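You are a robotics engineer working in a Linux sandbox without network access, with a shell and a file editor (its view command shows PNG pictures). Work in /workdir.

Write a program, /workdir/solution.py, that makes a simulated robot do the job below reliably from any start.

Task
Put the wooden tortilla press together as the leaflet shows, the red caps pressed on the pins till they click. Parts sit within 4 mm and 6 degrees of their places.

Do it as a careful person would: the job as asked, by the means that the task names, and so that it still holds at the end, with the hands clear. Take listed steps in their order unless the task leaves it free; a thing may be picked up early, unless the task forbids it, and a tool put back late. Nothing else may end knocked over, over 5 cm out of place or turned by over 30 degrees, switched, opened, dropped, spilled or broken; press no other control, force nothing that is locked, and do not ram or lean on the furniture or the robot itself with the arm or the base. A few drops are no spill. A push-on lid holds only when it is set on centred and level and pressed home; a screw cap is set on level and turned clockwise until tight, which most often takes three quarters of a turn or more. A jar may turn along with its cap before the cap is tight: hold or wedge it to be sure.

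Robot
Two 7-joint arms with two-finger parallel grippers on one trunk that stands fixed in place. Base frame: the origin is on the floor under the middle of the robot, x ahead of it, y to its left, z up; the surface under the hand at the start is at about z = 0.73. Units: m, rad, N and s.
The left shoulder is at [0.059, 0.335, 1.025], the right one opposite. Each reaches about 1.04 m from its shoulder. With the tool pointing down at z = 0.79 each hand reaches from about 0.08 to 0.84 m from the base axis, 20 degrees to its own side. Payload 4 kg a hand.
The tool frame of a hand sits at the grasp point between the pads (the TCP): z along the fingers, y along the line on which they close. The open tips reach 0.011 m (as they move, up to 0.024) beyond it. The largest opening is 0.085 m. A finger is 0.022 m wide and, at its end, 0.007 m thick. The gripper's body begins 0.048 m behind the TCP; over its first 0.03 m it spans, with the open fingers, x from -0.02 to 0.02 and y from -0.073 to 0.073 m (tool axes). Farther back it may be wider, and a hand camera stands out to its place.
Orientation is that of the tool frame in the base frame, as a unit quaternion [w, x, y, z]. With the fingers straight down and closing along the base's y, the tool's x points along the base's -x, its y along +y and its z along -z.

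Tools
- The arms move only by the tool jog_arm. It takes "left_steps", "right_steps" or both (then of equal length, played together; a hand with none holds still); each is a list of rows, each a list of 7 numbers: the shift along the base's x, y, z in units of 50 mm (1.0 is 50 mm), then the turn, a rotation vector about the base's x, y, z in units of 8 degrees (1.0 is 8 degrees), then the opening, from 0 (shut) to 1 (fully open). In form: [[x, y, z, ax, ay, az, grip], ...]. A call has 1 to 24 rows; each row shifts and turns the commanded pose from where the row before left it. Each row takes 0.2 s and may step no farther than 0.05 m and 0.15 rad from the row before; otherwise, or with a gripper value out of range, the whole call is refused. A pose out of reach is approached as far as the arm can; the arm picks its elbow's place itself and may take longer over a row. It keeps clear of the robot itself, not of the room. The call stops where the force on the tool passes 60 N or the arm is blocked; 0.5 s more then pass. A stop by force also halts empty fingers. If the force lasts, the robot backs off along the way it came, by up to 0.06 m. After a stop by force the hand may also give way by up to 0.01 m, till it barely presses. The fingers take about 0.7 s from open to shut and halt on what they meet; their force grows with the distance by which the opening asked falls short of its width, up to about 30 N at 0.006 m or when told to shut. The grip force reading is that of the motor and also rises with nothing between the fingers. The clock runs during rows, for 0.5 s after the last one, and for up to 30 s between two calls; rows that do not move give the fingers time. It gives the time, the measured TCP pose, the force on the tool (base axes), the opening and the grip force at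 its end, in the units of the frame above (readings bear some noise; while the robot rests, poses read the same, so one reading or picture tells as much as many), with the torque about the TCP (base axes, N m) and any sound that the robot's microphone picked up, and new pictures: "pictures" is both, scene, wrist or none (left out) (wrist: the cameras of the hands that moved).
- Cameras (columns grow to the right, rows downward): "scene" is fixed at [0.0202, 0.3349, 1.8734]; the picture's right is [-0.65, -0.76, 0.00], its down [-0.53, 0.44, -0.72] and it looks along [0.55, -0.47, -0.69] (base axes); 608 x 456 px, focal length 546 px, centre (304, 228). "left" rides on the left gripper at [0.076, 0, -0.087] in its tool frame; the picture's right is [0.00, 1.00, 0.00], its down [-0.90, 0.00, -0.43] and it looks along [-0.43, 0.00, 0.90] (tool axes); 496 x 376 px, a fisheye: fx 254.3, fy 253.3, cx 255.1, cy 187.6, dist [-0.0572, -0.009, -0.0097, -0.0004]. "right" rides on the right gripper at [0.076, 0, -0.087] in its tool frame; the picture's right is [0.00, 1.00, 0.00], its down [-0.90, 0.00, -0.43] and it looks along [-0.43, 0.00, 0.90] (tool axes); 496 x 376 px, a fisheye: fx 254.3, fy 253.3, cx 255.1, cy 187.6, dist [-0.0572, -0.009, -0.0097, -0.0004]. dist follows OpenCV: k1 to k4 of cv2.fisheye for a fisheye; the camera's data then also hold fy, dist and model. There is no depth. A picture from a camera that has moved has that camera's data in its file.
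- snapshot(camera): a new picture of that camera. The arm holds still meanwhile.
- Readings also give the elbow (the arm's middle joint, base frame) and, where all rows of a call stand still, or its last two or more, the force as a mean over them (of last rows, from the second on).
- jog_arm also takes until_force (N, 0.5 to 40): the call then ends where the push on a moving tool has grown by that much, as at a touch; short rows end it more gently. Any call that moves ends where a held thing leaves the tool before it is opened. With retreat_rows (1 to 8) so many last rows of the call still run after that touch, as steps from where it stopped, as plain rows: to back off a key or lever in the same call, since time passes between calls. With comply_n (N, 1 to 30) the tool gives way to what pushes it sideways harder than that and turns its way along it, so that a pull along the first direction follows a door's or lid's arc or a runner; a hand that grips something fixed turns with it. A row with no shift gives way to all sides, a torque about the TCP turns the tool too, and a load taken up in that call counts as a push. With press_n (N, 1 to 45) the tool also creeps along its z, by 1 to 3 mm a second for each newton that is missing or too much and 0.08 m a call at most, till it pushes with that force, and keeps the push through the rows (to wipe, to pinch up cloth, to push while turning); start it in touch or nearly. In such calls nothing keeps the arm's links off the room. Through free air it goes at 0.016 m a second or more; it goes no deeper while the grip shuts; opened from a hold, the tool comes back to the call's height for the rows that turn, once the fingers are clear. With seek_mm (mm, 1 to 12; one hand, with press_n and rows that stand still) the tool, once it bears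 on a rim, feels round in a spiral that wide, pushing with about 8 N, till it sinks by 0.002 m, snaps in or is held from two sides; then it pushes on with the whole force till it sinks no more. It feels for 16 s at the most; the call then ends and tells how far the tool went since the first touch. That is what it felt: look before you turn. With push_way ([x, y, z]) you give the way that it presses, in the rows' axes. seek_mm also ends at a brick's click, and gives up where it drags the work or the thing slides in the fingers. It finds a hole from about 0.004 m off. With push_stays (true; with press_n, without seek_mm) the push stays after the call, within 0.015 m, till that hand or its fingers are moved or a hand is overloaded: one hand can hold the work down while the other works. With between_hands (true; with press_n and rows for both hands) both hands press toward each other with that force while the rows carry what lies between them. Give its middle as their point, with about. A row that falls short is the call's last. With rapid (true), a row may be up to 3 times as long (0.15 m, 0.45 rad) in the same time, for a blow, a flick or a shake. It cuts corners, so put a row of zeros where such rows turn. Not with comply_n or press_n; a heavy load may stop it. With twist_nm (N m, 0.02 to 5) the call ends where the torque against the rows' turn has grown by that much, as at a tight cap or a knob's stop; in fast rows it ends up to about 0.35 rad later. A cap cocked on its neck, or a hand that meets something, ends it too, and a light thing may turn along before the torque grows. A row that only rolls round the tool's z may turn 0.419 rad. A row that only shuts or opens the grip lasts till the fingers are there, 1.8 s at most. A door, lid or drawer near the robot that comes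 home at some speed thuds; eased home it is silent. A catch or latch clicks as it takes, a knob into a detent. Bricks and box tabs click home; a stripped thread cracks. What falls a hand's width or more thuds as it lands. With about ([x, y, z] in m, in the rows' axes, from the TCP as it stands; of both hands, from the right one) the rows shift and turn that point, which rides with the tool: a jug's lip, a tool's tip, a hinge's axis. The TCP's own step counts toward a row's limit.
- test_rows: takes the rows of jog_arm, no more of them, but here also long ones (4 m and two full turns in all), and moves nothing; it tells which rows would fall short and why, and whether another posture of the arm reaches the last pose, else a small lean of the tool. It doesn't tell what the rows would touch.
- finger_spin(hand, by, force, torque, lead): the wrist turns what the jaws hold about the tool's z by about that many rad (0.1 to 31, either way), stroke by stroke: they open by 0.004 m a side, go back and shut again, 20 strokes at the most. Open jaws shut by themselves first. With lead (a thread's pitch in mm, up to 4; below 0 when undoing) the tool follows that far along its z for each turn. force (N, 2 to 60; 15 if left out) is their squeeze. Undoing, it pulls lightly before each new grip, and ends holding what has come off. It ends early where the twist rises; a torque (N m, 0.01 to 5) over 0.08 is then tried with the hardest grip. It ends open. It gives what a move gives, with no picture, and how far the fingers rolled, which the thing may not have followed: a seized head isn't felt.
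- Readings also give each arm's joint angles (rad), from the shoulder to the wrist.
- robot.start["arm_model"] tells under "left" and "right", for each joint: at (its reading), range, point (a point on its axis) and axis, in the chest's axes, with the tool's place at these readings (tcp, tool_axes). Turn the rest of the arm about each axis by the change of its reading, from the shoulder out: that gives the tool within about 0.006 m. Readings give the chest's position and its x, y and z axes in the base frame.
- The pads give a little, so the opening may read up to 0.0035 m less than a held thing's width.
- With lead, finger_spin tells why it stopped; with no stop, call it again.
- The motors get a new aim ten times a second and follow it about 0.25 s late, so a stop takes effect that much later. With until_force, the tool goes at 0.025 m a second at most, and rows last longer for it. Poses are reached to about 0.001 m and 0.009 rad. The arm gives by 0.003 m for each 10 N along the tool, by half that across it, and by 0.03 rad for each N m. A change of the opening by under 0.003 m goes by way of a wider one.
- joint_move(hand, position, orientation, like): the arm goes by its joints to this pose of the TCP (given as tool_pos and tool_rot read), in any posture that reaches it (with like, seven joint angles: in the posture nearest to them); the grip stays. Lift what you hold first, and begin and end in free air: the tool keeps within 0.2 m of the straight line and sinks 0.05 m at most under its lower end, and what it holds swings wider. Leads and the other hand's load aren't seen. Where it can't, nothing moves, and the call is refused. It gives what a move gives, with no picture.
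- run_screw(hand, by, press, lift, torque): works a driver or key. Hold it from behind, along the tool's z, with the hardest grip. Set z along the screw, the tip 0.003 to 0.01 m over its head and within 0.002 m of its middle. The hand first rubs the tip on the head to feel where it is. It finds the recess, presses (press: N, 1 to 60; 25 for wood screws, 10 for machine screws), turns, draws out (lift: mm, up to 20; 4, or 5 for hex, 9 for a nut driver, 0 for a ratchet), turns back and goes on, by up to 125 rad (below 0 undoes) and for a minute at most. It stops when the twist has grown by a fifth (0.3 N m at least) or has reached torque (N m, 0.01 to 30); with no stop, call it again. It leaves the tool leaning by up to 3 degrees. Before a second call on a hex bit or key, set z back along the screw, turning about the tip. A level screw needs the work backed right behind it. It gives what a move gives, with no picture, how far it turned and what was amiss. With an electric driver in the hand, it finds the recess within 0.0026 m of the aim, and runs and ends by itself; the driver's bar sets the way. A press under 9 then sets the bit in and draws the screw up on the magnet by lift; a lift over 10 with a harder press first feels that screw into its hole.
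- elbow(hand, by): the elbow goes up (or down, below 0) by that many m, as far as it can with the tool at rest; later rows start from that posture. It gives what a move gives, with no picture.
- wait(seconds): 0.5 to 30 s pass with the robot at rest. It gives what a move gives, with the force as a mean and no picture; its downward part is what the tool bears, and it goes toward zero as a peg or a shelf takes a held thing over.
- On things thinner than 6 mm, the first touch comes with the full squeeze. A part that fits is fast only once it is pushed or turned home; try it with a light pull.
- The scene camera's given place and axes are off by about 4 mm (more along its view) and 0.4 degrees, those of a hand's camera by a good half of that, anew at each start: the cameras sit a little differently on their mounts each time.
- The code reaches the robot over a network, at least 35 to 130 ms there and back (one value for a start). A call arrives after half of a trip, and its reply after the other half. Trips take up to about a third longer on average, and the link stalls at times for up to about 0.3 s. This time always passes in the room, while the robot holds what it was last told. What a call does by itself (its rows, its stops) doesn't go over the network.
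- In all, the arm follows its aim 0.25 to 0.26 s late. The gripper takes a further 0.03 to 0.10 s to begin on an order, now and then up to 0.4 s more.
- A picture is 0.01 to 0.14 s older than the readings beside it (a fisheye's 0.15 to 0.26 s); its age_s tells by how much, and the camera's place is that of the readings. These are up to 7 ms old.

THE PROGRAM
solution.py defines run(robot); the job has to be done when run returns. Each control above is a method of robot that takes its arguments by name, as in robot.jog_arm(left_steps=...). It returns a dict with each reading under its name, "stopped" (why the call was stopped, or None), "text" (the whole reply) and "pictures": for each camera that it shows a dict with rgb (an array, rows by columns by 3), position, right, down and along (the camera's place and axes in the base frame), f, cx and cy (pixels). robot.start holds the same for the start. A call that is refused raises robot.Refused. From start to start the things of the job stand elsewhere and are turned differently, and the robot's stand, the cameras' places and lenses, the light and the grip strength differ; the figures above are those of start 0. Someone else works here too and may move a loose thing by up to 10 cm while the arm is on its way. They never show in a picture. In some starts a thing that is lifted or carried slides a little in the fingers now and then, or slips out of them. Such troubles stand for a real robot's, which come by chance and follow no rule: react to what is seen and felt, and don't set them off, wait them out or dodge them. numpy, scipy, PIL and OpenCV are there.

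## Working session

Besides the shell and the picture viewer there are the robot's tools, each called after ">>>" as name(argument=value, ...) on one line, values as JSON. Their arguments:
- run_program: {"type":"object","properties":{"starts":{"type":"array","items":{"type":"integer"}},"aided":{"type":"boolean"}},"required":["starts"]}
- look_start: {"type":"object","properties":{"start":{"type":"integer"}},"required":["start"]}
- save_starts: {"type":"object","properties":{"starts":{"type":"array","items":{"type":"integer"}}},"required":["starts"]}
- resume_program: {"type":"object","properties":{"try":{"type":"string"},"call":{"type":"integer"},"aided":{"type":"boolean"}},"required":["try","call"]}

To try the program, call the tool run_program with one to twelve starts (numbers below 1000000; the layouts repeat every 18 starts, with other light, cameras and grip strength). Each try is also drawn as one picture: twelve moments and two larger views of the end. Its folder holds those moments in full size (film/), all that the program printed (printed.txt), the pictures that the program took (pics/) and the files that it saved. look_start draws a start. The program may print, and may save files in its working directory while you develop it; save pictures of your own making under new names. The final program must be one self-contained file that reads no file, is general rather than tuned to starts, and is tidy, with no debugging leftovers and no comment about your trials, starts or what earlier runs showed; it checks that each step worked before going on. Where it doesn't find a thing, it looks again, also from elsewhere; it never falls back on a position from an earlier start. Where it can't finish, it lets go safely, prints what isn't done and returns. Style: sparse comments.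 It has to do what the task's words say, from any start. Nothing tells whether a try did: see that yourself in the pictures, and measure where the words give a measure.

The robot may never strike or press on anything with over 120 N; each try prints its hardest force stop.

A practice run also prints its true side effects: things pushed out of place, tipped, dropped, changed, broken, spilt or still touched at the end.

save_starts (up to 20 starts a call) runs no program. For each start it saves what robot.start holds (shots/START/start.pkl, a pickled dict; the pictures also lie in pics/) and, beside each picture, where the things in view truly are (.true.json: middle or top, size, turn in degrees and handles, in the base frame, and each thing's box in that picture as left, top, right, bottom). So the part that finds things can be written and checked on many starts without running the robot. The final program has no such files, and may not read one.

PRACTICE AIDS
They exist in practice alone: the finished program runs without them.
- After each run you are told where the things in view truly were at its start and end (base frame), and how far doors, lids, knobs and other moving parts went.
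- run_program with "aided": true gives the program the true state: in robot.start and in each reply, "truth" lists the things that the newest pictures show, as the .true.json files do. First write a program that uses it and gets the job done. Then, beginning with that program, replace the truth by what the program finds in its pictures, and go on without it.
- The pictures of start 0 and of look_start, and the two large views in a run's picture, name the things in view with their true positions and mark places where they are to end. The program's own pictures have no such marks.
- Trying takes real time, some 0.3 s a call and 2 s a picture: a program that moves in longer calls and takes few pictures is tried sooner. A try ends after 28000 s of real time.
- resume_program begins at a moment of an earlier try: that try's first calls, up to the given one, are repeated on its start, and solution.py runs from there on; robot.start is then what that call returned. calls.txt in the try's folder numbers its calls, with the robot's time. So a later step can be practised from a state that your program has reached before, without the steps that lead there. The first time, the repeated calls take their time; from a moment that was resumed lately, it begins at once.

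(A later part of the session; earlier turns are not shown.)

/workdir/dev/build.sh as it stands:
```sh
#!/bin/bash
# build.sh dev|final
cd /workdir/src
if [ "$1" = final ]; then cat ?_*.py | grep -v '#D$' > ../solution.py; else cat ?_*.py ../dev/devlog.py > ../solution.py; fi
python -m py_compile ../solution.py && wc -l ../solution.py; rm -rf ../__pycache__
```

```bash
cd /workdir; cat src/d_job.py
```

```text
# ---------------------------------------------------------------- the work place

LOOK_FROM = {'base': 300, 'lid': 260, 'lever': 290, 'saddle': 200, 'pin': 200, 'cap': 190}


def cradle(x0, x1, inner, outer, top):
    return [box(x0, x1, s * inner, s * outer, -20, top) for s in (-1, 1)]


RESTS = {'cap': Shape(cradle(5, 19, 11.5, 15.5, -4)),
         'pin': Shape(cradle(-22.5, -17.5, 11.5, 15.5, -4) + cradle(4.5, 12.5, 4.5, 8.5, -1) + cradle(54, 62, 4.5, 8.5, -1))}


def kind_of(name):
    return name.split()[0]


def model_of(name):
    return MODELS[kind_of(name)]


def leeway(name, flat=False):
    """How far a fit may move a part; with flat, only as it would slide on what it lies on."""
    spin = np.degrees(8 / np.ptp(model_of(name).skin[:, 0]))
    return (3, 3, 0.1, 0.03, 0.03, spin) if flat else (3, 3, 3, 0.7 * spin, 0.7 * spin, spin)


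def upright(name, T):
    """The same pose, with the symmetric parts rolled so that their z is as far up as it can be."""
    if kind_of(name) in RESTS:
        y = unit(np.cross(Z + 1e-6 * X, T[:3, 0]))
        return frame(T[:3, 3], np.c_[T[:3, 0], y, np.cross(T[:3, 0], y)])
    return T @ turn(X, 180) if kind_of(name) in ('saddle', 'lever') and T[2, 2] < 0 else T


def convincing(fit):
    return (fit.count >= 20 and fit.edges > 0.55 and fit.worst > 0.45
            and fit.colour > (0.6 if fit.model.colour == 'steel' else 0.35))


class Bench:
    """Knows where the parts are, finds them again, and moves the hands among them."""

    def __init__(self, robot):
        self.arms = Arms(robot)
        self.at, self.joined, self.rests, self.busy = {}, set(), [], set()
        self.floor, self.bounds, self.area = 740.0, np.array([600, -480, 480.0]), None
        self.held = self.holder = self.hold = None

    def middle(self, name):
        return apply(self.at[name], model_of(name).middle)

    def follow(self):
        """The part held goes where its hand goes; hold is its pose in the tool frame."""
        if self.held:
            self.at[self.held] = self.arms.pose(self.holder) @ self.hold

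    def parts(self, *without):
        self.follow()
        return sum((model_of(n).shape.at(T) for n, T in self.at.items() if n not in without), Shape())

    def obstacles(self, *without):
        return sum((RESTS[kind].at(T) for kind, T in self.rests), self.parts(*without))

    def riders(self, name):
        return self.joined if name == 'base' else {'saddle'} & self.joined if name == 'lid' else ()

    def note(self, name, T):
        for n in self.riders(name):
            self.at[n] = T @ inv(self.at[name]) @ self.at[n]
        self.at[name] = upright(name, T)

    def allow(self, name):
        """The hands keep near the parts: the leaflet, a wall and a counter stand round about."""
        P = apply(self.at[name], model_of(name).skin)
        far, right, left = self.bounds
        self.bounds = np.array([max(far, self.middle(name)[0] + 105, P[:, 0].max() + 55),
                                min(right, P[:, 1].min() - 200), max(left, P[:, 1].max() + 100)])

    def room(self, hand, T, width, around, load=None):
        """The least gap between the arm (and the points of its load) and everything else."""
        _, elbow, wrist = posture(hand, T)
        if np.isnan(elbow[0]):
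            return -np.inf
        balls = hand_balls(width)
        links = np.r_[np.linspace(shoulder(hand), elbow, 6)[2:], np.linspace(elbow, wrist, 6)[1:]]
        P = np.r_[links, apply(T, balls[:, :3] if load is None else np.r_[balls[:, :3], load])]
        r = np.zeros(len(P))
        r[:len(links) + len(balls)] = np.r_[np.full(len(links), 50), balls[:, 3]]
        far, right, left = self.bounds
        height = P[:, 2] - self.floor
        gap = np.min([height, far + 0.45 * height + 3 * np.maximum(height - 270, 0) - P[:, 0] + 30,
                      P[:, 1] - right + 30, left + 30 - P[:, 1]], 0)
        return (np.minimum(gap, around.distances(P).min(1, initial=1e3)) - r).min()

    def route(self, hand, goal, around, load, margin):
        """The lowest clear way to a pose, as a list of (pose, turn the long way)."""
        start, width = self.arms.aim[hand], self.arms.width(hand)
        ends = [min(margin, self.room(hand, T, width, around, load) - 2) for T in (start, goal)]

        def lifted(T, z, back):
            T = shift(max(z - T[2, 3], 0) * Z + back * unit((shoulder(hand) - T[:3, 3]) * (1, 1, 0))) @ T
            out = T[:3, 3] - HAND * T[:3, 2] - shoulder(hand)
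            return shift(-unit(out) * max(norm(out) - 722, 0)) @ T

        def clear(A, B, long_way, need):
            pose_at, length = between(A, B, long_way)
            poses = np.array([pose_at(s) for s in np.linspace(0, 1, int(2 * length) + 4)])
            q = posture(hand, poses)[0]
            return (np.abs(np.diff(q, axis=0)).max() < 1.5 and q[:, 5].max() < 2 and np.abs(q[:, 6]).max() < 3
                    and all(self.room(hand, T, width, around, load) >= need for T in poses[1:-1]))

        if clear(start, goal, False, min(ends) if between(start, goal)[1] < 1 else margin):
            return [(goal, False)]
        low = min(start[2, 3], goal[2, 3])
        for back, rise in itertools.product((0, 130, 260), (0, 20, 40, 65, 95, 130, 180, 250)):
            A, B = lifted(start, low + rise, back), lifted(goal, low + rise, back)
            for long_way in (False, True):
                if clear(A, B, long_way, margin) and clear(start, A, False, ends[0]) and clear(B, goal, False, ends[1]):
                    return [(A, False), (B, long_way), (goal, False)]
        return None

    def way(self, hand, goal):
        if self.held and hand == self.holder:
            around, load, margin = self.obstacles(self.held), apply(self.hold, model_of(self.held).skin), 12
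        else:
            around, load, margin = self.obstacles(), None, 22
        return self.route(hand, goal, around + self.arms.shape(OTHER[hand]), load, margin)

    def travel(self, hand, goal):
        """Goes round everything to a pose; the way down among the parts ends at a touch."""
        legs = self.way(hand, goal)
        if legs is None and OTHER[hand] not in self.busy:
            self.park(OTHER[hand])
            legs = self.way(hand, goal)
        if legs is None:
            raise Trouble(f'the {hand} hand has no clear way')
        for T, long_way in legs:
            drop = self.arms.aim[hand][2, 3] - T[2, 3]
            if T is goal and len(legs) > 1 and drop > 5 and T[2, 3] < self.floor + 170:
                if self.arms.creep(hand, T, 10):
                    raise Trouble('something is in the way')
            elif between(self.arms.aim[hand], T, long_way)[1] > 0.04:
                self.arms.glide(hand, T, long_way)

    def park(self, hand):
        spot = shift(400, 330 * SIDE[hand], 1030)
        now = self.arms.aim[hand]
        options = [spot @ turn(Z, a) @ DOWN for a in range(-120, 121, 30)]
        busy, self.busy = self.busy, self.busy | {hand}
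        try:
            self.travel(hand, min(options, key=lambda T: angle(T[:3, 0], now[:3, 0])))
        finally:
            self.busy = busy

    def make_room(self, hand, poses, width):
        other = OTHER[hand]
        if other not in self.busy and min(self.room(hand, T, width, self.arms.shape(other)) for T in poses) < 25:
            self.park(other)

    def face(self, points, distance, hands=SIDE, wish=None, screen=Shape(), keep_off=Shape()):
        """Takes a free hand's camera to where it sees the points best; wish(way to the eye, pose) adds a cost."""
        sight = unit(CAMERA[:3, :3] @ (0, -0.2, 1))
        leans = [np.zeros(3)] + [a * turn(Z, b)[:3, 0] for a in (18, 36, 52) for b in range(0, 360, 45)]
        turns = np.array([twist(np.r_[0, 0, 0, lean]) @ turn(Z, a) @ DOWN for lean in leans for a in range(0, 360, 30)])
        backs, options = -turns[:, :3, :3] @ sight, []
        for hand, farther in itertools.product(set(hands) - self.busy, (1, 1.3, 1.7)):
            poses = turns.copy()
            poses[:, :3, 3] = points.mean(0) + farther * distance * backs - turns[:, :3, :3] @ CAMERA[:3, 3]
            roll = np.abs(posture(hand, poses)[0][:, 6] - SIDE[hand] * self.arms.now[hand + '_joint angles'][6])
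            costs = (0.5 * strain(hand, poses) + 0.25 * roll + 3 * (farther - 1)
                     + norm(poses[:, :3, 3] - self.arms.aim[hand][:3, 3], axis=1) / 600)
            options += [(c + (wish(b, T) if wish else 0), hand, T) for c, b, T in zip(costs, backs, poses) if c < np.inf]
        best = (np.inf, None, None)
        for cost, hand, T in sorted(options, key=lambda o: o[0]):
            if cost > best[0]:
                break
            around = self.obstacles() + keep_off + (self.arms.shape(OTHER[hand]) if self.busy else Shape())
            cost += 4 * screen.hides(points, apply(T, CAMERA[:3, 3])).mean()
            if cost < best[0] and self.room(hand, T, self.arms.width(hand), around) > 28:
                best = (cost, hand, T)
        _, hand, T = best
        if hand is None:
            raise Trouble('no camera can get a view')
        if between(self.arms.aim[hand], T)[1] > 0.25:
            self.make_room(hand, [T], self.arms.width(hand))
            self.travel(hand, T)
        return hand

    def look_round(self, points, distance, screen=Shape(), axis=None):
        """Two views of the points from clearly different sides, the first about along the axis if one is given."""
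        def along(back, T):
            return 0 if axis is None else 8 * max(0.6 - abs(back @ axis), 0)

        def apart(back, T):
            return max(50 - angle(back, first.eye - points.mean(0)), 0) / 12 + 0.3 * back @ jitter

        jitter = unit(rng.normal(size=3))
        first = self.arms.view(self.face(points, distance, screen=screen, wish=along))
        return [first, self.arms.view(self.face(points, distance, screen=screen, wish=apart))]

    def look_at(self, name):
        T = self.at[name]
        return self.look_round(apply(T, model_of(name).filling[:24]), LOOK_FROM[kind_of(name)],
                               self.parts(name, *self.riders(name)), T[:3, 0] if kind_of(name) == 'cap' else None)

    def fit(self, name, views, T=None, flat=False):
        T = self.at[name] if T is None else T
        others = self.parts(name, *self.riders(name))
        for n in self.riders(name):
            others += model_of(n).shape.at(T @ inv(self.at[name]) @ self.at[n])
        fit = Fit(model_of(name), T, views, others, leeway(name, flat))
        log('fit', name, fit, flat)  #D
        return fit

    def can_lie(self, name, T):
        """Whether a part could rest there: inside no other part, and on the table or on one of them."""
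        model, others = model_of(name), self.parts(name, *self.riders(name))
        skin = apply(T, model.skin)
        height = skin[:, 2].min() - self.floor
        return ((others.distances(apply(T, model.filling)).min(1, initial=1e3) < -2).mean() < 0.25 and height > -15
                and (height < 15 or others.distances(skin).min(initial=1e3) < 5))

    def search(self, name, views, near=None, rise=0):
        """The likeliest pose of a part anywhere in the views, or near a place; else None."""
        known = [(model_of(n), T) for n, T in self.at.items() if n != name and n not in self.riders(name)]
        far = 900 if name == 'base' else max(self.bounds[0], self.middle('base')[0] + 200)

        def within(P):
            ok = ((P[:, :2] > (280, -480)) & (P[:, :2] < (far, 660))).all(1)
            return ok if near is None else ok & (norm(P[:, :2] - near[:2], axis=1) < 200)

        poses = guesses(kind_of(name), views, known, self.floor, within, rise, 'lid' not in self.joined)
        fits = [f for f in (self.fit(name, views, T) for T in poses) if f.count >= 20 and self.can_lie(name, f.pose)]
        if not fits:
            return None
        best = max(fits, key=lambda f: f.edges + 0.4 * f.colour)
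        best = max(best, self.fit(name, views, best.pose), key=lambda f: f.edges + 0.4 * f.colour)
        log('search', name, best, len(fits))  #D
        enough = 0.85 if kind_of(name) == 'pin' else 0.65
        return best.pose if best.edges + 0.4 * best.colour > enough and best.colour > 0.35 else None

    def scan(self, name):
        """Pairs of views of the table, patch by patch; pins are looked for by the caps first."""
        caps = [self.middle(n)[:2] for n in self.at if kind_of(n) == 'cap' and n not in self.joined]
        first = [np.mean(caps, 0) + (80, 0)] if caps and kind_of(name) == 'pin' else []
        patches = [(600, -180), (600, 60), (600, 320), (430, -220), (430, 250), (720, -260), (720, 250), (400, 0)]
        for x, y in first + patches:
            place = np.array([min(x, self.bounds[0] - 60), y, self.floor])
            try:
                yield self.look_round(place[None], 290), place
            except Trouble:
                continue

    def accept(self, name, T, views):
        """Notes a pose that close views have confirmed; a pin or cap at the height of its rest lies level in it."""
        kind = kind_of(name)
        self.note(name, mouth_first(T, views) if kind == 'cap' else T)
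        T, middle = self.at[name], self.middle(name)
        if kind in RESTS and abs(middle[2] - self.floor - 20) < 3.5 and abs(T[2, 0]) < 0.16:
            T = (shift(*middle[:2], self.floor + 20) @ turn(Z, np.degrees(np.arctan2(T[1, 0], T[0, 0])))
                 @ shift(-model_of(name).middle))
            self.note(name, self.fit(name, views, T, flat=True).pose)
            self.rests = [r for r in self.rests if norm(r[1][:3, 3] - T[:3, 3]) > 35] + [(kind, self.at[name])]
        self.allow(name)
        log('located', name, self.at[name])  #D

    def confirm(self, name):
        """Looks at a part where it is thought to be and, failing that, round about."""
        rise = 0 if name == 'base' else 90
        for _ in range(3):
            views = self.look_at(name)
            fit = self.fit(name, views)
            if convincing(fit) and min(fit.each) > 0.35 and self.can_lie(name, fit.pose):
                self.accept(name, fit.pose, views)
                return True
            T = self.search(name, views, self.middle(name), rise)
            if T is None:
                place = np.r_[self.middle(name)[:2], self.floor]
                T = self.search(name, self.look_round(place[None], 340), place, rise)
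            if T is None:
                return False
            self.note(name, T)
        return False

    def locate(self, name):
        """Finds a part's pose from two fresh views, searching the whole table if need be."""
        if name in self.at and self.confirm(name):
            return
        for views, place in self.scan(name):
            T = self.search(name, views, place, 0 if name == 'base' else 60)
            if T is not None:
                self.note(name, T)
                if self.confirm(name):
                    return
        if name != 'base':
            self.at.pop(name, None)
        raise Trouble(f'the {kind_of(name)} is nowhere to be seen')

    def track(self, name, views):
        """Follows a part that may have slid a little."""
        fit = self.fit(name, views, flat=True)
        if not convincing(fit):
            raise Trouble(f'the {kind_of(name)} is not where it was')
        change = fit.pose @ inv(self.at[name])
        self.note(name, fit.pose)
        return change

    def circle(self, hand, side):
        """A slanting view of the base with the camera on the given side of the hand."""
        out = turn(Z, side)[:3, 0]
        return self.arms.view(self.face(self.middle('base')[None], 300, [hand], lambda back, T: (
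            angle(T[:3, 0] * (1, 1, 0), out) / 25 + angle(back, Z + 0.7 * out) / 15)))

    def survey(self):
        """Finds the base, calibrates both cameras on it, and gets a first idea of the other parts."""
        arms = self.arms
        first = [arms.view(h, arms.robot.start['pictures'][h]) for h in SIDE]
        for views in itertools.chain([first], (seen for seen, _ in self.scan('base'))):
            T = self.search('base', views)
            if T is not None:
                break
        else:
            raise Trouble('the base is nowhere to be seen')
        self.note('base', T)
        self.allow('base')
        for _ in range(3):
            views = [self.circle(h, a) for h in SIDE for a in -SIDE[h] * np.array([160, 80, 0, -80])]
            T = self.search('base', views[-3:], self.middle('base'))
            if T is not None:
                self.note('base', T)
            self.note('base', calibrate(views, self.at['base'], Shape(), arms.mounts, arms.nominal))
            fit = self.fit('base', views)
            log('mounts', {h: untwist(inv(CAMERA) @ arms.mounts[h]).round(2).tolist() for h in SIDE})  #D
            if min(fit.each) > 0.5:
                break
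            arms.mounts.update(arms.nominal)
        else:
            raise Trouble('the cameras do not agree on the base')
        self.floor = float(self.at['base'][2, 3])
        for name in ('lid', 'lever', 'saddle', 'cap 1', 'cap 2'):
            T = self.search(name, (first + views)[::2])
            if T is not None:
                self.note(name, T)
                self.allow(name)
        heights = [self.at[n][2, 3] - LYING[n][0][1] for n in ('base', 'lid', 'saddle') if n in self.at]
        self.floor = float(np.median(heights))
        middles = np.array([self.middle(n) for n in self.at])
        self.area = np.median(middles[:, 0]), middles[:, 1].min(), middles[:, 1].max()
        log('floor', self.floor, self.bounds)  #D
```

```bash
cd /workdir; cat src/e_run.py; cat src/f_run.py
```

```text
# ---------------------------------------------------------------- planning

STEPS = ('lid', 'pin 1', 'cap 1', 'saddle', 'lever', 'pin 2', 'cap 2')
SEATS = {'lid': shift(0.2, 0, 28.1), 'saddle': shift(15, 0, 43), 'lever': shift(TALL) @ turn(Y, 0.8),
         **{f'{kind} {i}': shift(hinge + y * Y) @ turn(Z, -90)
            for i, hinge in ((1, LOW), (2, TALL)) for kind, y in (('pin', 30.3), ('cap', -31))}}
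# The way out of its seat, how far out a part meets its mate, and the point of it that does.
ENTRY = {'lid': (Z, 33, (114.7, 0, 17.1)), 'saddle': (Z, 10, (0, 0, -10)), 'lever': (Z, 33, (0, 0, 0)),
         'pin': (-X, 76, (73, 0, 0)), 'cap': (X, 15, (0, 0, 0))}
ROLLS = np.array([turn(X, a) for a in range(0, 360, 5)])
SYMMETRIES = {'lid': ROLLS[:1], 'lever': ROLLS[::36], 'pin': ROLLS, 'cap': ROLLS,
              'saddle': np.array([np.eye(4)] + [turn(axis, 180) for axis in (X, Y, Z)])}
PIN_GAPS = (6, 10, 14, 18, 22, 26)
Grasp = namedtuple('Grasp', 'cost tool width')
Plan = namedtuple('Plan', 'cost hand grasp pick roll backing')


def fingers_at(x, z, pitch, side):
    """The tool whose fingertips' middle is at (x, 0, z), leaning toward x, its camera turned from x by side."""
    return shift(x, 0, z) @ turn(Y, pitch) @ turn(Z, side) @ DOWN @ shift(0, 0, -TIP)


@lru_cache(None)
def grasps(kind):
    """Ways to hold a part, in its own frame. It is best seen with the camera over its joint."""
    found = []
    for pitch, side in itertools.product(range(-70, 71, 10), (0, 180)):
        s, c = np.sin(np.radians(pitch)), np.cos(np.radians(pitch))
        corner, cost = 11 * abs(s), (pitch / 45) ** 2
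        if kind == 'lid' and abs(pitch) <= 30:
            found.append(Grasp(2 * cost + side / 250, fingers_at(9 - 12 * s, 21.5 + corner, pitch, side), 27))
        elif kind == 'lever' and abs(pitch) <= 40:
            found.append(Grasp(cost + (180 - side) / 250, fingers_at(112 - 10 * s, corner - 9, pitch, side), 27))
        elif kind == 'saddle':
            tool = fingers_at(-7 * s, corner - 7, pitch, side)
            found += [Grasp(cost, tool, 27), Grasp(cost + 0.5, turn(Z, 90) @ tool, 55)]
        elif kind == 'pin' and abs(pitch) <= 40:
            found += [Grasp(cost + side / 200 + extra, fingers_at(x - 10 * s, corner - depth, pitch, side), 21)
                      for x, depth, extra in ((-4, 13, 0), (-4, 8, 0.3), (-8, 7.5, 0.4))]
        elif kind == 'cap':
            found += [Grasp(((pitch - 25) / 40) ** 2 + side / 600 + extra, fingers_at(15.5, z, pitch, side), 21)
                      for z, extra in ((corner - 8, 0), (3.5 * s / c - 3.2, 0.2))]
    return found


def backed(tool, by=45):
    return tool @ shift(0, 0, -by)


def carriers(name):
    return ('base', 'lid') if name == 'saddle' else ('base',)


def pin_of(cap):
    return cap.replace('cap', 'pin')


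class Planner(Bench):
    """Chooses hands and grasps that have reach and room at both ends of a move."""

    def seat(self, name, out=0):
        return self.at[carriers(name)[-1]] @ SEATS[name] @ shift(out * ENTRY[kind_of(name)][0])

    def misfit(self, name):
        """How far a part's joint is out along its way in and beside that way, and how far the part is turned."""
        kind = kind_of(name)
        out, _, joint = ENTRY[kind]
        turns = inv(self.seat(name)) @ self.at[name] @ SYMMETRIES[kind]
        T = turns[np.trace(turns, axis1=1, axis2=2).argmax()]
        error = apply(T, np.array(joint)) - joint
        turned = angle(T[:3, 0], X) if kind in RESTS else norm(untwist(T)[3:])
        log('misfit', name, error, untwist(T)[3:])  #D
        return error @ out, norm(np.cross(error, out)), turned

    def opening(self, hand, name, T, tool, width, gaps=(20, 13, 9)):
        """How wide the fingers can open round a part of that width at T; None if they have no room there."""
        around = self.obstacles(name)
        part = around + model_of(name).shape.at(T)
        if strain(hand, np.array([backed(tool), shift(25 * Z) @ tool])).max() < np.inf:
            if self.room(hand, tool, width, around) > 0.3:
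                for gap in gaps:
                    if all(self.room(hand, backed(tool, by), width + gap, part) > 1.2 for by in (0, 20, 45)):
                        return width + gap
        return None

    def reach(self, hand, name, T, grasp, test):
        """The easiest symmetry of a part at T that passes a test, with its strain."""
        rolls = SYMMETRIES[kind_of(name)]
        costs = strain(hand, T @ rolls @ grasp.tool)
        for k in np.argsort(costs)[:9]:
            if costs[k] < np.inf and test(rolls[k]):
                return costs[k], rolls[k]
        return np.inf, None

    def can_pick(self, hand, name, T, grasp):
        return self.reach(hand, name, T, grasp, lambda S: self.opening(hand, name, T, T @ S @ grasp.tool, grasp.width))

    def stop(self, hand, name, tool, width):
        """How near to its seat the fingers can take a part and how wide they can open there, or None."""
        for gap in PIN_GAPS if kind_of(name) == 'pin' else (0,):
            T = self.seat(name, gap)
            if self.room(hand, T @ tool, width, self.parts(name)) > (2.5 if kind_of(name) == 'pin' else 0.3):
                if opening := self.opening(hand, name, T, T @ tool, width, (14, 7)):
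                    return gap, opening
        return None

    def sweep(self, hand, name, tool):
        """The room that the arm and a part take on the last of the way into the seat."""
        kind = kind_of(name)
        poses = [self.seat(name, out) for out in (15 * (kind == 'pin'), ENTRY[kind][1] + 15)]
        return sum((arm_shape(hand, T @ tool, 35) + MODELS[kind].shape.at(T) for T in poses), Shape())

    def backing(self, hand, pin, keep_off):
        """The strain and the pose, in the pin's frame, of shut fingers that bear on its head."""
        tools = (ROLLS[:, None] @ [shift(-23.7 * X) @ turn(Y, -lean) @ fingers_at(-edge, -1.5, 0, side)
                                   for lean in (15, 25, 35, 50)
                                   for side, edge in ((0, 11), (90, 7), (180, 11), (270, 7))]).reshape(-1, 4, 4)
        home, back = self.seat(pin), self.seat(pin, PIN_GAPS[-1] + 14)
        costs = np.maximum(strain(hand, home @ tools), strain(hand, backed(back @ tools)))
        costs += 0.5 * np.abs(tools[:, 0, 1]) + 0.3 * (tools[:, 0, 0] > 0.5)
        for k in np.argsort(costs)[:200]:
            if (costs[k] < np.inf and self.room(hand, home @ tools[k], 0, keep_off) > 25
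                    and all(self.room(hand, T @ tools[k], 0, self.obstacles(pin)) > 4 for T in (home, back))):
                return costs[k], tools[k]
        return np.inf, None

    def ending(self, hand, name, grasp):
        """The plan that fits a part held that way, or None."""
        entry = self.seat(name, ENTRY[kind_of(name)][1] + 16)
        cost, roll = self.reach(hand, name, self.seat(name), grasp, lambda S: (
            strain(hand, entry @ S @ grasp.tool) < np.inf and self.stop(hand, name, S @ grasp.tool, grasp.width)))
        effort, backing = 0, None
        if kind_of(name) == 'cap' and cost < np.inf:
            effort, backing = self.backing(OTHER[hand], pin_of(name), self.sweep(hand, name, roll @ grasp.tool))
        cost += grasp.cost + 0.5 * effort
        return Plan(cost, hand, grasp, None, roll, backing) if cost < np.inf else None

    def plans(self, name, start=None):
        """Plans that fit a part, the easiest first; with a start, those that can also pick it up there."""
        kind, options, found = kind_of(name), [], []
        ends = [self.seat(name)] + ([] if start is None else [start])
        for hand, grasp in itertools.product(SIDE, grasps(kind)):
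            options.append((grasp.cost + sum(strain(hand, T @ SYMMETRIES[kind] @ grasp.tool).min() for T in ends), hand, grasp))
        for least, hand, grasp in sorted(options, key=lambda o: o[0]):
            if least == np.inf or least > min((p.cost for p in found), default=np.inf) + 1.5 * (start is None):
                break
            cost, pick = (0, None) if start is None else self.can_pick(hand, name, start, grasp)
            if cost < np.inf and (plan := self.ending(hand, name, grasp)):
                found.append(plan._replace(cost=plan.cost + cost, pick=pick))
        return sorted(found, key=lambda p: p.cost)

    def spots(self, name):
        """Poses in which a part could be laid down on the free board, among the others."""
        kind, model = kind_of(name), model_of(name)
        tilt, height = LYING[kind][1 if kind in ('lever', 'pin', 'cap') else 0]
        x, right, left = self.area
        poses = np.array([shift(x + dx, y, self.floor + height) @ turn(Z, a) @ tilt @ shift(-model.middle[0] * X)
                          for dx in range(-90, 91, 30) for y in np.arange(right, left, 30) for a in range(0, 360, 30)])
        around, points = self.obstacles(name), model.filling[:20]
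        return np.array([T for T in poses if around.distances(apply(T, points)).min() > 22]).reshape(-1, 4, 4)

    def relay(self, name):
        """A plan that lays a part down where it is easier to fit from, and that spot; None if there is none."""
        kind, spots = kind_of(name), self.spots(name)
        turned = spots[:, None] @ SYMMETRIES[kind][::3 if kind in RESTS else 1]
        later = [p.cost + strain(p.hand, turned @ p.grasp.tool).min(1) for p in self.plans(name)]
        later = np.min(later + [np.full(len(spots), np.inf)], 0) + norm(spots[:, :3, 3] - self.at[name][:3, 3], axis=1) / 400
        options = []
        for hand, grasp in itertools.product(SIDE, grasps(kind)):
            cost, pick = self.can_pick(hand, name, self.at[name], grasp)
            if cost < np.inf:
                costs = grasp.cost + cost + later + strain(hand, turned @ grasp.tool).min(1)
                options += [(Plan(costs[k], hand, grasp, pick, None, None), spots[k]) for k in np.argsort(costs)[:8]]
        for plan, spot in sorted(options, key=lambda o: o[0].cost)[:60]:
            if plan.cost < np.inf and self.can_pick(plan.hand, name, spot, plan.grasp)[0] < np.inf and self.plans(name, spot):
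                return plan, spot
        return None


# ---------------------------------------------------------------- assembling

NUDGES = ((0, 0), (0, 0), (1.2, 0), (-1.2, 0), (0, 1.2), (0, -1.2))
SLIDE = np.array([2.5, 0.4, 3, 0.4, 3, 0.4])


class Assembly(Planner):
    def grip(self, hand, tool, opening, width):
        """Goes down round a part and shuts the fingers; higher up if they meet its rest instead."""
        arms = self.arms
        if arms.creep(hand, tool, 6):
            if norm(arms.pose(hand)[:3, 3] - tool[:3, 3]) > 4:
                raise Trouble('something is in the way of the fingers')
            tool = backed(arms.pose(hand), 1.5)
        for _ in range(3):
            arms.settle(hand, tool)
            arms.set_grip(hand, 0)
            log('gripped', hand, arms.width(hand), arms.force(hand))  #D
            if arms.width(hand) <= width + 3:
                break
            arms.set_grip(hand, opening)
            tool = shift(1.5 * Z) @ tool
        if not width - 4 <= arms.width(hand) <= width + 3:
            arms.set_grip(hand, opening)
            raise Trouble('the fingers missed the part')

    def let_go(self, hand, opening):
        self.follow()
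        self.arms.set_grip(hand, opening)
        self.held = None
        self.busy.discard(hand)
        self.arms.glide(hand, backed(self.arms.aim[hand]))

    def pick(self, name, plan):
        """Takes hold of a part after a last look from just above it."""
        arms, hand, grasp = self.arms, plan.hand, plan.grasp
        tool = self.at[name] @ plan.pick @ grasp.tool
        opening = self.opening(hand, name, self.at[name], tool, grasp.width) or grasp.width + 9
        self.make_room(hand, [tool, backed(tool)], opening)
        arms.set_grip(hand, opening)
        self.travel(hand, backed(tool))
        tool = self.track(name, [arms.view(hand)]) @ tool
        arms.settle(hand, backed(tool, 40))
        self.grip(hand, tool, opening, grasp.width)
        slack = untwist(inv(arms.pose(hand)) @ tool)[:3] * (1, 0, 1)
        self.held, self.holder, self.hold = name, hand, shift(slack) @ inv(grasp.tool)
        arms.load[hand] = arms.width(hand)
        self.busy.add(hand)

    def held_as(self):
        return Grasp(0, inv(self.hold), self.arms.width(self.holder) + 1)

    def lay_down(self, spot=None):
        """Sets the part held on the board, at the spot given or else at the nearest that will do."""
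        name, hand, grasp = self.held, self.holder, self.held_as()
        spots = self.spots(name)
        spots = spots[np.argsort(norm(spots[:, :3, 3] - self.at[name][:3, 3], axis=1))]
        for T in shift(8 * Z) @ (spots if spot is None else np.r_[[spot], spots]):
            _, roll = self.can_pick(hand, name, T, grasp)
            if roll is not None:
                tool = T @ roll @ grasp.tool
                self.make_room(hand, [tool], grasp.width)
                self.travel(hand, shift(8 * Z) @ tool)
                self.arms.creep(hand, shift(-20 * Z) @ tool, 4, pace=1.5)
                return self.let_go(hand, grasp.width + 9)
        raise Trouble(f'there is no room to put the {kind_of(name)} down')

    def assist(self, name, plan):
        """Puts the other hand where it watches the joint or, for a cap, where it backs the pin."""
        helper, kind = OTHER[plan.hand], kind_of(name)
        if kind == 'cap':
            return helper in self.busy or self.back_pin(helper, pin_of(name), plan.backing)
        out, entry, joint = ENTRY[kind]
        T, filling = self.seat(name, entry + 4), MODELS[kind].filling
        points = apply(T, filling[np.argsort(norm(filling - joint, axis=1))[:20]])
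        tool = T @ plan.roll @ plan.grasp.tool
        sight = apply(tool, CAMERA[:3, 3]) - points.mean(0)
        self.face(points, 220, [helper],
                  lambda back, _: max(50 - angle(back, sight), 0) / 12 + 1.5 * back[2] + (kind == 'pin') * abs(back @ T[:3, 0]),
                  self.parts(name) + arm_shape(plan.hand, tool, plan.grasp.width),
                  self.sweep(plan.hand, name, plan.roll @ plan.grasp.tool))

    def back_pin(self, hand, pin, tool):
        """Pushes a pin home with the shut fingers, which then stay against its head."""
        arms = self.arms
        out = max(self.misfit(pin)[0], 0) + 10
        self.make_room(hand, [self.seat(pin, out) @ tool], 0)
        arms.set_grip(hand, 0)
        self.travel(hand, shift(30 * Z) @ self.seat(pin, out) @ tool)
        self.track('base', [arms.view(hand)])
        if arms.creep(hand, self.seat(pin, out) @ tool, 6):
            raise Trouble('something is in the way behind the pin')
        self.busy.add(hand)
        for _ in range(3):
            if not arms.creep(hand, self.seat(pin, 0.5) @ tool, 6, pace=2):
                break
        self.at[pin] = self.seat(pin)

    def measure(self):
        """Sees how the part sits in the fingers, and where what it goes onto is."""
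        name = self.held
        views = [self.arms.view(h) for h in (self.holder, OTHER[self.holder])]
        tool = views[0].tool
        for wider in (1, (3, 1, 3, 1, 4, 1)):
            fit = Fit(model_of(name), tool @ self.hold, views, self.parts(name), SLIDE * wider, tool @ shift(0, 0, TIP - 8))
            log('inhand', name, fit, untwist(inv(tool) @ fit.pose @ inv(self.hold)))  #D
            if fit.edges > 0.55 and fit.worst > 0.45:
                break
        else:
            raise Trouble(f'the {kind_of(name)} cannot be made out in the fingers')
        self.hold = inv(self.arms.pose(self.holder)) @ fit.pose
        for carrier in carriers(name):
            self.track(carrier, views)

    def insert(self, name, plan):
        """Lines the part up by sight and eases it in; where it catches, backs out and tries a little aside."""
        arms, hand, kind = self.arms, plan.hand, kind_of(name)
        way, entry, _ = ENTRY[kind]

        def tool(out, aside=(0, 0)):
            return self.seat(name, out) @ shift(aside[0] * Y + aside[1] * np.cross(way, Y)) @ plan.roll @ inv(self.hold)

        self.travel(hand, tool(entry + 16))
        self.assist(name, plan)
        self.measure()
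        for nudge in NUDGES:
            stop = self.stop(hand, name, plan.roll @ inv(self.hold), plan.grasp.width)
            if stop is None:
                raise Trouble(f'the {kind} has slid too far in the fingers')
            for _ in range(3):
                arms.glide(hand, tool(entry + 5))
                self.measure()
                out, beside, turned = self.misfit(name)
                if abs(out - entry - 5) < 2.5 and beside < 2 and turned < 2 + 4 * (kind == 'cap'):
                    break
            arms.settle(hand, tool(entry + 3, nudge))
            if self.press(hand, tool, entry + 3, nudge) if kind == 'cap' else self.ease(name, hand, tool, stop[0], nudge):
                return self.let_go(hand, stop[1])
            self.back_out()
        raise Trouble(f'the {kind} does not go in')

    def ease(self, name, hand, tool, gap, nudge):
        """Moves a part in till it is home or catches. True if it is home."""
        arms, kind = self.arms, kind_of(name)
        last = ENTRY[kind][1] - 2
        caught = arms.creep(hand, tool(last - 4, nudge), 3, pace=1)
        for _ in range(4):
            if not caught:
                arms.creep(hand, tool(gap - 1.2 * (kind != 'pin')), 4, pace=2.5)
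            log('eased', arms.force(hand), arms.now[hand + '_wrist_torque'])  #D
            self.measure()
            out, beside, turned = self.misfit(name)
            if out < gap + (5 if kind == 'pin' else 2):
                if kind in ('pin', 'saddle') or beside < 0.9 and turned < 1.5:
                    return True
                arms.settle(hand, tool(2))
            elif out > last:
                return False
            caught, last = False, out - 2
        return out < gap + 3

    def press(self, hand, tool, start, nudge):
        """Presses a cap on, step by step. True once it has clicked."""
        arms = self.arms
        arms.heard, rest = '', arms.force(hand)
        for out in np.arange(start, -7, -2):
            arms.play(hand, [tool(out + 1, nudge), tool(out, nudge)], trim=0)
            log('press', float(out), arms.force(hand), arms.force(OTHER[hand]))  #D
            if 'snap' in arms.heard or 'click' in arms.heard:
                return True
            if norm(arms.force(hand) - rest) > 22:
                break
        return False

    def back_out(self):
        """Draws the part held straight out of its seat."""
        self.follow()
        name, hand = self.held, self.holder
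        way, entry, _ = ENTRY[kind_of(name)]
        out, beside, _ = self.misfit(name)
        if out < entry + 6 and beside < 15:
            self.arms.glide(hand, shift(self.seat(name)[:3, :3] @ way * (entry + 8 - out)) @ self.arms.aim[hand])

    def stand_back(self):
        """Takes the hands away from the work; a part that is still held stays held."""
        arms = self.arms
        self.follow()
        if self.held and arms.load[self.holder] is None:
            self.held = None
        for hand in SIDE:
            with suppress(Trouble):
                if self.held and hand == self.holder:
                    self.back_out()
                    continue
                self.busy.discard(hand)
                if arms.grip[hand] == 0 and arms.width(hand) > 3:
                    arms.set_grip(hand, min(arms.width(hand) + 9, 85))
                if self.room(hand, arms.pose(hand), arms.width(hand), self.obstacles()) < 15:
                    arms.glide(hand, backed(arms.aim[hand]))

    def seated(self, name, views):
        """Whether the views show a part in its seat."""
        fit = self.fit(name, views)
        if fit.edges < 0.5 or fit.worst < 0.4:
            return False
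        for carrier in carriers(name):
            self.track(carrier, views)
        self.note(name, fit.pose)
        out, beside, turned = self.misfit(name)
        if kind_of(name) == 'pin':
            return -4 < out < 33 and beside < 5 and turned < 6
        return abs(out) < 2.5 and beside < (1.8 if name in ('lid', 'lever') else 3) and turned < 5

    def attempt(self, name):
        """One go at a part, from wherever it is. True once it is in its seat."""
        if self.held:
            plan = self.ending(self.holder, name, self.held_as())
            if plan is None:
                return self.lay_down()
        else:
            if name in self.at and self.misfit(name)[1] < 10 and self.seated(name, self.look_at(name)):
                return True
            self.locate(name)
            plans = self.plans(name, self.at[name])
            detour = None if plans and plans[0].cost < 4 else self.relay(name)
            if detour and (not plans or detour[0].cost + 2 < plans[0].cost):
                log('relay', name, detour[1], detour[0].hand)  #D
                self.pick(name, detour[0])
                return self.lay_down(detour[1])
            if not plans:
                raise Trouble(f'the {kind_of(name)} cannot be reached')
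            plan = plans[0]
            log('plan', name, plan.hand, plan.cost, untwist(plan.grasp.tool @ DOWN), untwist(plan.pick)[3:], untwist(plan.roll)[3:])  #D
            self.assist(name, plan)
            self.pick(name, plan)
        self.insert(name, plan)
        if kind_of(name) == 'cap':
            self.at[name] = self.seat(name)
            self.stand_back()
            return True
        return self.seated(name, [self.arms.view(h) for h in SIDE])

    def install(self, name):
        why, failures = f'the {kind_of(name)} does not stay in its seat', 0
        for _ in range(10):
            try:
                if failures:
                    for carrier in carriers(name):
                        self.locate(carrier)
                    if self.held and failures % 2 == 0:
                        self.lay_down()
                if self.attempt(name):
                    log('DONE', name, self.at[name])  #D
                    return self.joined.add(name)
            except Trouble as trouble:
                log('TROUBLE', name, trouble)  #D
                why, failures = str(trouble), failures + 1
                self.stand_back()
        raise Trouble(why)

    def finish(self):
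        self.stand_back()
        with suppress(Trouble):
            if self.held:
                self.lay_down()
        for hand in SIDE:
            with suppress(Trouble):
                self.park(hand)


def run(robot):
    job = Assembly(robot)
    try:
        job.survey()
        for name in STEPS:
            job.install(name)
    except Trouble as why:
        print(f'Not fitted: {", ".join(n for n in STEPS if n not in job.joined)}; {why}.')
    job.finish()
```

```bash
cd /workdir; cat dev/devlog.py; cat dev/lib.py; cat dev/resume.py; cat dev/p1.py; ls runs; ls runs/012_start13 runs/012_start13/pics | head -40
```

```text
# ---- development wrapper
import pickle as _pk, time as _tm
_STATE = {'truth': None, 'n': 0, 't': 0}
_LOG = None


def _truth(name, T):
    k = name.split()[0]
    c = apply(T, np.array({'base': (0, 0, 55), 'lid': (27, 0, 23), 'saddle': (0, 0, 0), 'lever': (116.5, 0, 0), 'pin': (26, 0, 0), 'cap': (12, 0, 0)}[k], float))
    yaw = np.degrees(np.arctan2(T[1, 0], T[0, 0]))
    s = f'({c[0]:.1f},{c[1]:.1f},{c[2]:.1f}) yaw {yaw:.1f} pitch {np.degrees(np.arcsin(T[2, 0])):.1f} roll {np.degrees(np.arcsin(T[2, 1])):.1f}'
    L = [t for t in _STATE['truth'] or [] if t['name'].split()[-1] == k]
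    if L:
        t = min(L, key=lambda t: norm(np.array(t['centre']) * 1e3 - c))
        d = c - np.array(t['centre']) * 1e3
        s += f' ERR({d[0]:.1f},{d[1]:.1f},{d[2]:.1f})'
        if k not in ('pin', 'cap'):
            s += f" {(yaw - t['yaw']) % 180 - 90:.1f} tilt {t['tilt']}"
    return s


def log(tag, *a):
    global _LOG
    if _LOG is None:
        _LOG = open('log.txt', 'w')
    out = []
    for v in a:
        if isinstance(v, Fit):
            v = f"n{v.count} e{v.edges:.2f} w{v.worst:.2f} c{v.colour:.2f} each{np.round(v.each, 2).tolist()} " + _truth(a[0], v.pose)
        elif isinstance(v, np.ndarray) and v.shape == (4, 4):
            v = _truth(a[0], v) if isinstance(a[0], str) and a[0].split()[0] in MODELS else np.round(untwist(v), 1).tolist()
        elif isinstance(v, (np.ndarray, float)):
            v = np.round(v, 1).tolist()
        out.append(str(v))
    print(f"{_STATE['n']} {_STATE['t']:.0f}s {tag}", *out, file=_LOG, flush=True)


class _Rec:
    def __init__(self, robot):
        self._r, self.start, self.Refused = robot, robot.start, robot.Refused
        self._f = open('rec.pkl', 'wb')
        self._keep('start', {}, robot.start)

    def _keep(self, name, kw, r):
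        _STATE['truth'] = r.get('truth') or _STATE['truth']
        _STATE['t'] = r.get('time', _STATE['t'])
        q = dict(r)
        q['pictures'] = {c: dict(p, rgb=cv2.imencode('.png', p['rgb'])[1]) for c, p in r.get('pictures', {}).items()}
        _pk.dump((name, kw, q), self._f)
        self._f.flush()

    def __getattr__(self, name):
        def call(**kw):
            r = getattr(self._r, name)(**kw)
            _STATE['n'] += 1
            self._keep(name, kw, r)
            if r.get('stopped') or 'heard' in r.get('text', ''):
                log('!', name, (r.get('stopped') or '')[:90], [l for l in r['text'].split('\n') if l.startswith('heard')])
            return r
        return call


_run = run


def run(robot):
    t0 = _tm.time()
    try:
        _run(_Rec(robot))
    finally:
        log('end', f'real {_tm.time() - t0:.0f}s cpu {_tm.process_time():.0f}s')


_install = Assembly.install
_KEYS = ('at', 'joined', 'rests', 'floor', 'bounds', 'area')
_ARMS = ('aim', 'grip', 'nominal', 'mounts')
_RESUME = None


def _saving(self, name):
    if name in self.joined:
        return
    _pk.dump(({k: getattr(self, k) for k in _KEYS}, {k: getattr(self.arms, k) for k in _ARMS}, self.arms.now['time']), open(f"state_{name.replace(' ', '')}.pkl", 'wb'))
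    log('STEP', name, self.arms.now['time'])
    return _install(self, name)


Assembly.install = _saving
import sys,glob,pickle,json,numpy as np,cv2,time
def source(upto='z'):
    return ''.join(open(f).read() for f in sorted(glob.glob('/workdir/src/?_*.py')) if f.split('/')[-1][0]<=upto)
def load(g,upto='z'):
    open('/tmp/cat.py','w').write(source(upto)); exec(compile(source(upto),'/tmp/cat.py','exec'),g)
def mont(ims,cols,path='/workdir/pics/m0.png'):
    h=max(i.shape[0] for i in ims); w=max(i.shape[1] for i in ims); rows=-(-len(ims)//cols); M=np.zeros((rows*h,cols*w,3),np.uint8)
    for k,i in enumerate(ims):
        if i.ndim==2: i=np.dstack([i]*3)
        M[k//cols*h:k//cols*h+i.shape[0],k%cols*w:k%cols*w+i.shape[1]]=i
    cv2.imwrite(path,M[...,::-1])
def rzm(a):
    a=np.radians(a); return np.array([[np.cos(a),-np.sin(a),0],[np.sin(a),np.cos(a),0],[0,0,1]])
def tpose(t,by=0):
    n=t['name'].split()[-1]; T=np.eye(4); a=by-90 if n in('pin','cap') else t['yaw']+90; T[:3,:3]=rzm(a)
    T[:3,3]=np.array(t['centre'])*1e3-T[:3,:3]@{'base':(0,0,55),'lid':(27,0,23),'saddle':(0,0,0),'lever':(116.5,0,0),'pin':(26,0,0),'cap':(12,0,0)}[n]; return n,T
KINDS=('base','lid','saddle','lever','pin','cap')
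def shot(s):
    st=pickle.load(open(f'/workdir/shots/{s}/start.pkl','rb')); L=[]
    for c in('scene','left','right'):
        for t in json.load(open(f'/workdir/shots/{s}/pics/000_{c}.true.json'))['things']:
            if not any(t['centre']==u['centre'] for u in L): L.append(t)
    by=([t['yaw']+90 for t in L if 'board' in t['name']]+[0])[0]
    return st,[tpose(t,by) for t in L if t['name'].split()[-1] in KINDS]
def draw(g,v,items,sc=2,others=None,im=None):
    if im is None: im=cv2.resize(v.lens['rgb'],None,fx=sc,fy=sc,interpolation=cv2.INTER_CUBIC)
    for k,T,*c in items:
        P,n=v.visible(g['MODELS'][k],T,others); uv=v.project(g['apply'](T,P))
        for u in uv: cv2.circle(im,(int((u[0]+.5)*sc),int((u[1]+.5)*sc)),0,c[0] if c else (0,255,0),2 if sc>=2 else 1)
    return im
def oldview(g,p,mounts,tp=None,width=None):
    A=np.array([p['right'],p['down'],p['along']]).T; tool=g['frame'](np.array(p['tp'] if tp is None else tp)*1e3,A@g['CAMERA'][:3,:3].T)
    return g['View'](p,p['hand'],tool,mounts,g['gripper'](round((p['width'] if width is None else width)*1e3)).at(tool))
def err(g,k,T,T0):
    m=g['MODELS'][k].middle; d=g['apply'](T,m)-g['apply'](T0,m); a=g['angle'](T[:3,0],T0[:3,0])
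    if k=='saddle': a=min(a,180-a)
    return d,a
def records(run):
    f=open(f'/workdir/runs/{run}/rec.pkl','rb'); out=[]
    while True:
        try: n,kw,r=pickle.load(f)
        except Exception: return out
        out.append((n,kw,r))
def decode(r):
    return dict(r,pictures={c:dict(p,rgb=cv2.imdecode(p['rgb'],1)) for c,p in r.get('pictures',{}).items()})
class Replay:
    "views of a recorded run: .view(i) for the snapshot call i"
    def __init__(s,g,run):
        s.g=g; s.R=records(run); s.run=run
        class Rb: start=decode(s.R[0][2])
        s.arms=g['Arms'](Rb); s.snaps=[i for i,r in enumerate(s.R) if r[0]=='snapshot']; s.cache={}
        for l in open(f'/workdir/runs/{run}/log.txt'):
            if ' mounts ' in l:
                for h,v in eval(l.split('mounts ')[1]).items(): s.arms.mounts[h]=g['CAMERA']@g['twist'](np.array(v))
    def state(s,i):
        while 'left_tool_pos' not in s.R[i][2]: i-=1
        s.arms.now=s.R[i][2]; return s.R[i][2]
    def view(s,i):
        if i not in s.cache:
            s.state(i); h=s.R[i][1]['camera']; s.cache[i]=s.arms.view(h,decode(s.R[i][2])['pictures'][h]); s.cache[i].i=i
        return s.cache[i]
    def truth(s,i=None):
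        L=[]
        for r in (s.R if i is None else [s.R[i]]):
            for t in r[2].get('truth') or []:
                if not any(t['name']==u['name'] and np.linalg.norm(np.subtract(t['centre'],u['centre']))<.01 for u in L): L.append(t)
        by=([t['yaw']+90 for t in L if 'board' in t['name']]+[0])[0]
        return [tpose(t,by) for t in L if t['name'].split()[-1] in KINDS]
# resume.py RUN STEP [extra.py]: builds a dev solution that goes on from the start of that step; prints the call number
import sys,subprocess,pickle,base64
run,step=sys.argv[1:3]
subprocess.run(['/workdir/dev/build.sh','dev'])
raw=open(f'/workdir/runs/{run}/state_{step}.pkl','rb').read(); t=pickle.loads(raw)[2]
code=f'''

import base64 as _b64
_RESUME = _pk.loads(_b64.b64decode({base64.b64encode(raw)!r}))


def _arms(self, robot):
    self.robot, self.now, self.heard, self.load = robot, robot.start, '', dict.fromkeys(SIDE)
    self.__dict__.update(_RESUME[1])
    if 'left_tool_pos' not in self.now:
        self.now = robot.wait(seconds=0.5)
    log('mounts', {{h: untwist(inv(CAMERA) @ self.mounts[h]).round(2).tolist() for h in SIDE}})
    _pk.dump(_RESUME[1], open('arms.pkl', 'wb'))


Arms.__init__ = _arms
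Assembly.survey = lambda self: self.__dict__.update(_RESUME[0])
'''
if len(sys.argv)>3: code+=open(sys.argv[3]).read()
open('/workdir/solution.py','a').write(code)
print('time',t)
for l in open(f'/workdir/runs/{run}/calls.txt'):
    if f'{t:.1f}' in l: print(l[:100].strip())
exec(open('/workdir/dev/lib.py').read()); load(globals(),'f')
def log(*a): pass
def setup(s,d=None):
    st,tr=shot(s)
    class Rb: start=st
    A=Assembly(Rb); n={}
    for k,T in sorted(tr,key=lambda t:-t[1][0,3]):
        if k in RESTS: n[k]=n.get(k,0)+1; A.rests.append((k,T)); k=f'{k} {n[k]}'
        if k=='lever': T=shift(0,0,max(758-T[2,3],0))@T
        A.at[k]=T; A.allow(k)
    M=np.array([A.middle(k) for k in A.at]); A.area=(np.median(M[:,0]),M[:,1].min(),M[:,1].max())
    return A
def desc(T):
    return f"lean{angle(T[:3,2],-Z):.0f}"
def dry(A):
    out=[]
    for name in STEPS:
        if name not in A.at: out.append(name+' missing'); A.at[name]=A.seat(name); continue
        t0=time.time(); P=A.plans(name,A.at[name])
        if P:
            p=P[0]; s=f"{name}:{p.hand[0]}{p.cost:.1f} p{np.degrees(np.arcsin(-p.grasp.tool[0,2])):.0f}{'+' if p.grasp.tool[0,0]>0 else '-'} {desc(A.at[name]@p.pick@p.grasp.tool)}>{desc(A.seat(name)@p.roll@p.grasp.tool)[4:]}"
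            if 'pin' in name: s+=f" g{A.stop(p.hand,name,p.roll@p.grasp.tool,p.grasp.width)[0]}"
        if not P or P[0].cost>4:
            r=A.relay(name); s=(s if P else name+':NONE')+(f" RELAY {r[0].hand[0]}{r[0].cost:.1f}" if r else ' NORELAY')
        out.append(s+(f" ({time.time()-t0:.0f}s)" if time.time()-t0>2 else '')); A.at[name]=A.seat(name); A.joined.add(name)
    return out
if __name__=='__main__':
    for s in map(int,sys.argv[1:]): print(s,' | '.join(dry(setup(s))),flush=True)
002_start7
003_start0
004_start13
005_start12
006_start12
007_start12
008_start12
009_start12
010_start12
010_start30
010_start31
010_start48
010_start49
010_start66
011_start1
011_start11
012_start13
012_start2
runs/012_start13:
calls.txt
film
film.png
log.txt
pics
printed.txt
rec.pkl
solution.py
state_cap1.pkl
state_lever.pkl
state_lid.pkl
state_pin1.pkl
state_pin2.pkl
state_saddle.pkl

runs/012_start13/pics:
000_left.json
000_left.png
000_right.json
000_right.png
000_scene.json
000_scene.png
003_left.json
003_left.png
005_left.json
005_left.png
009_left.json
009_left.png
013_left.json
013_left.png
019_right.json
019_right.png
021_right.json
021_right.png
025_right.json
025_right.png
029_right.json
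029_right.png
032_left.json
```

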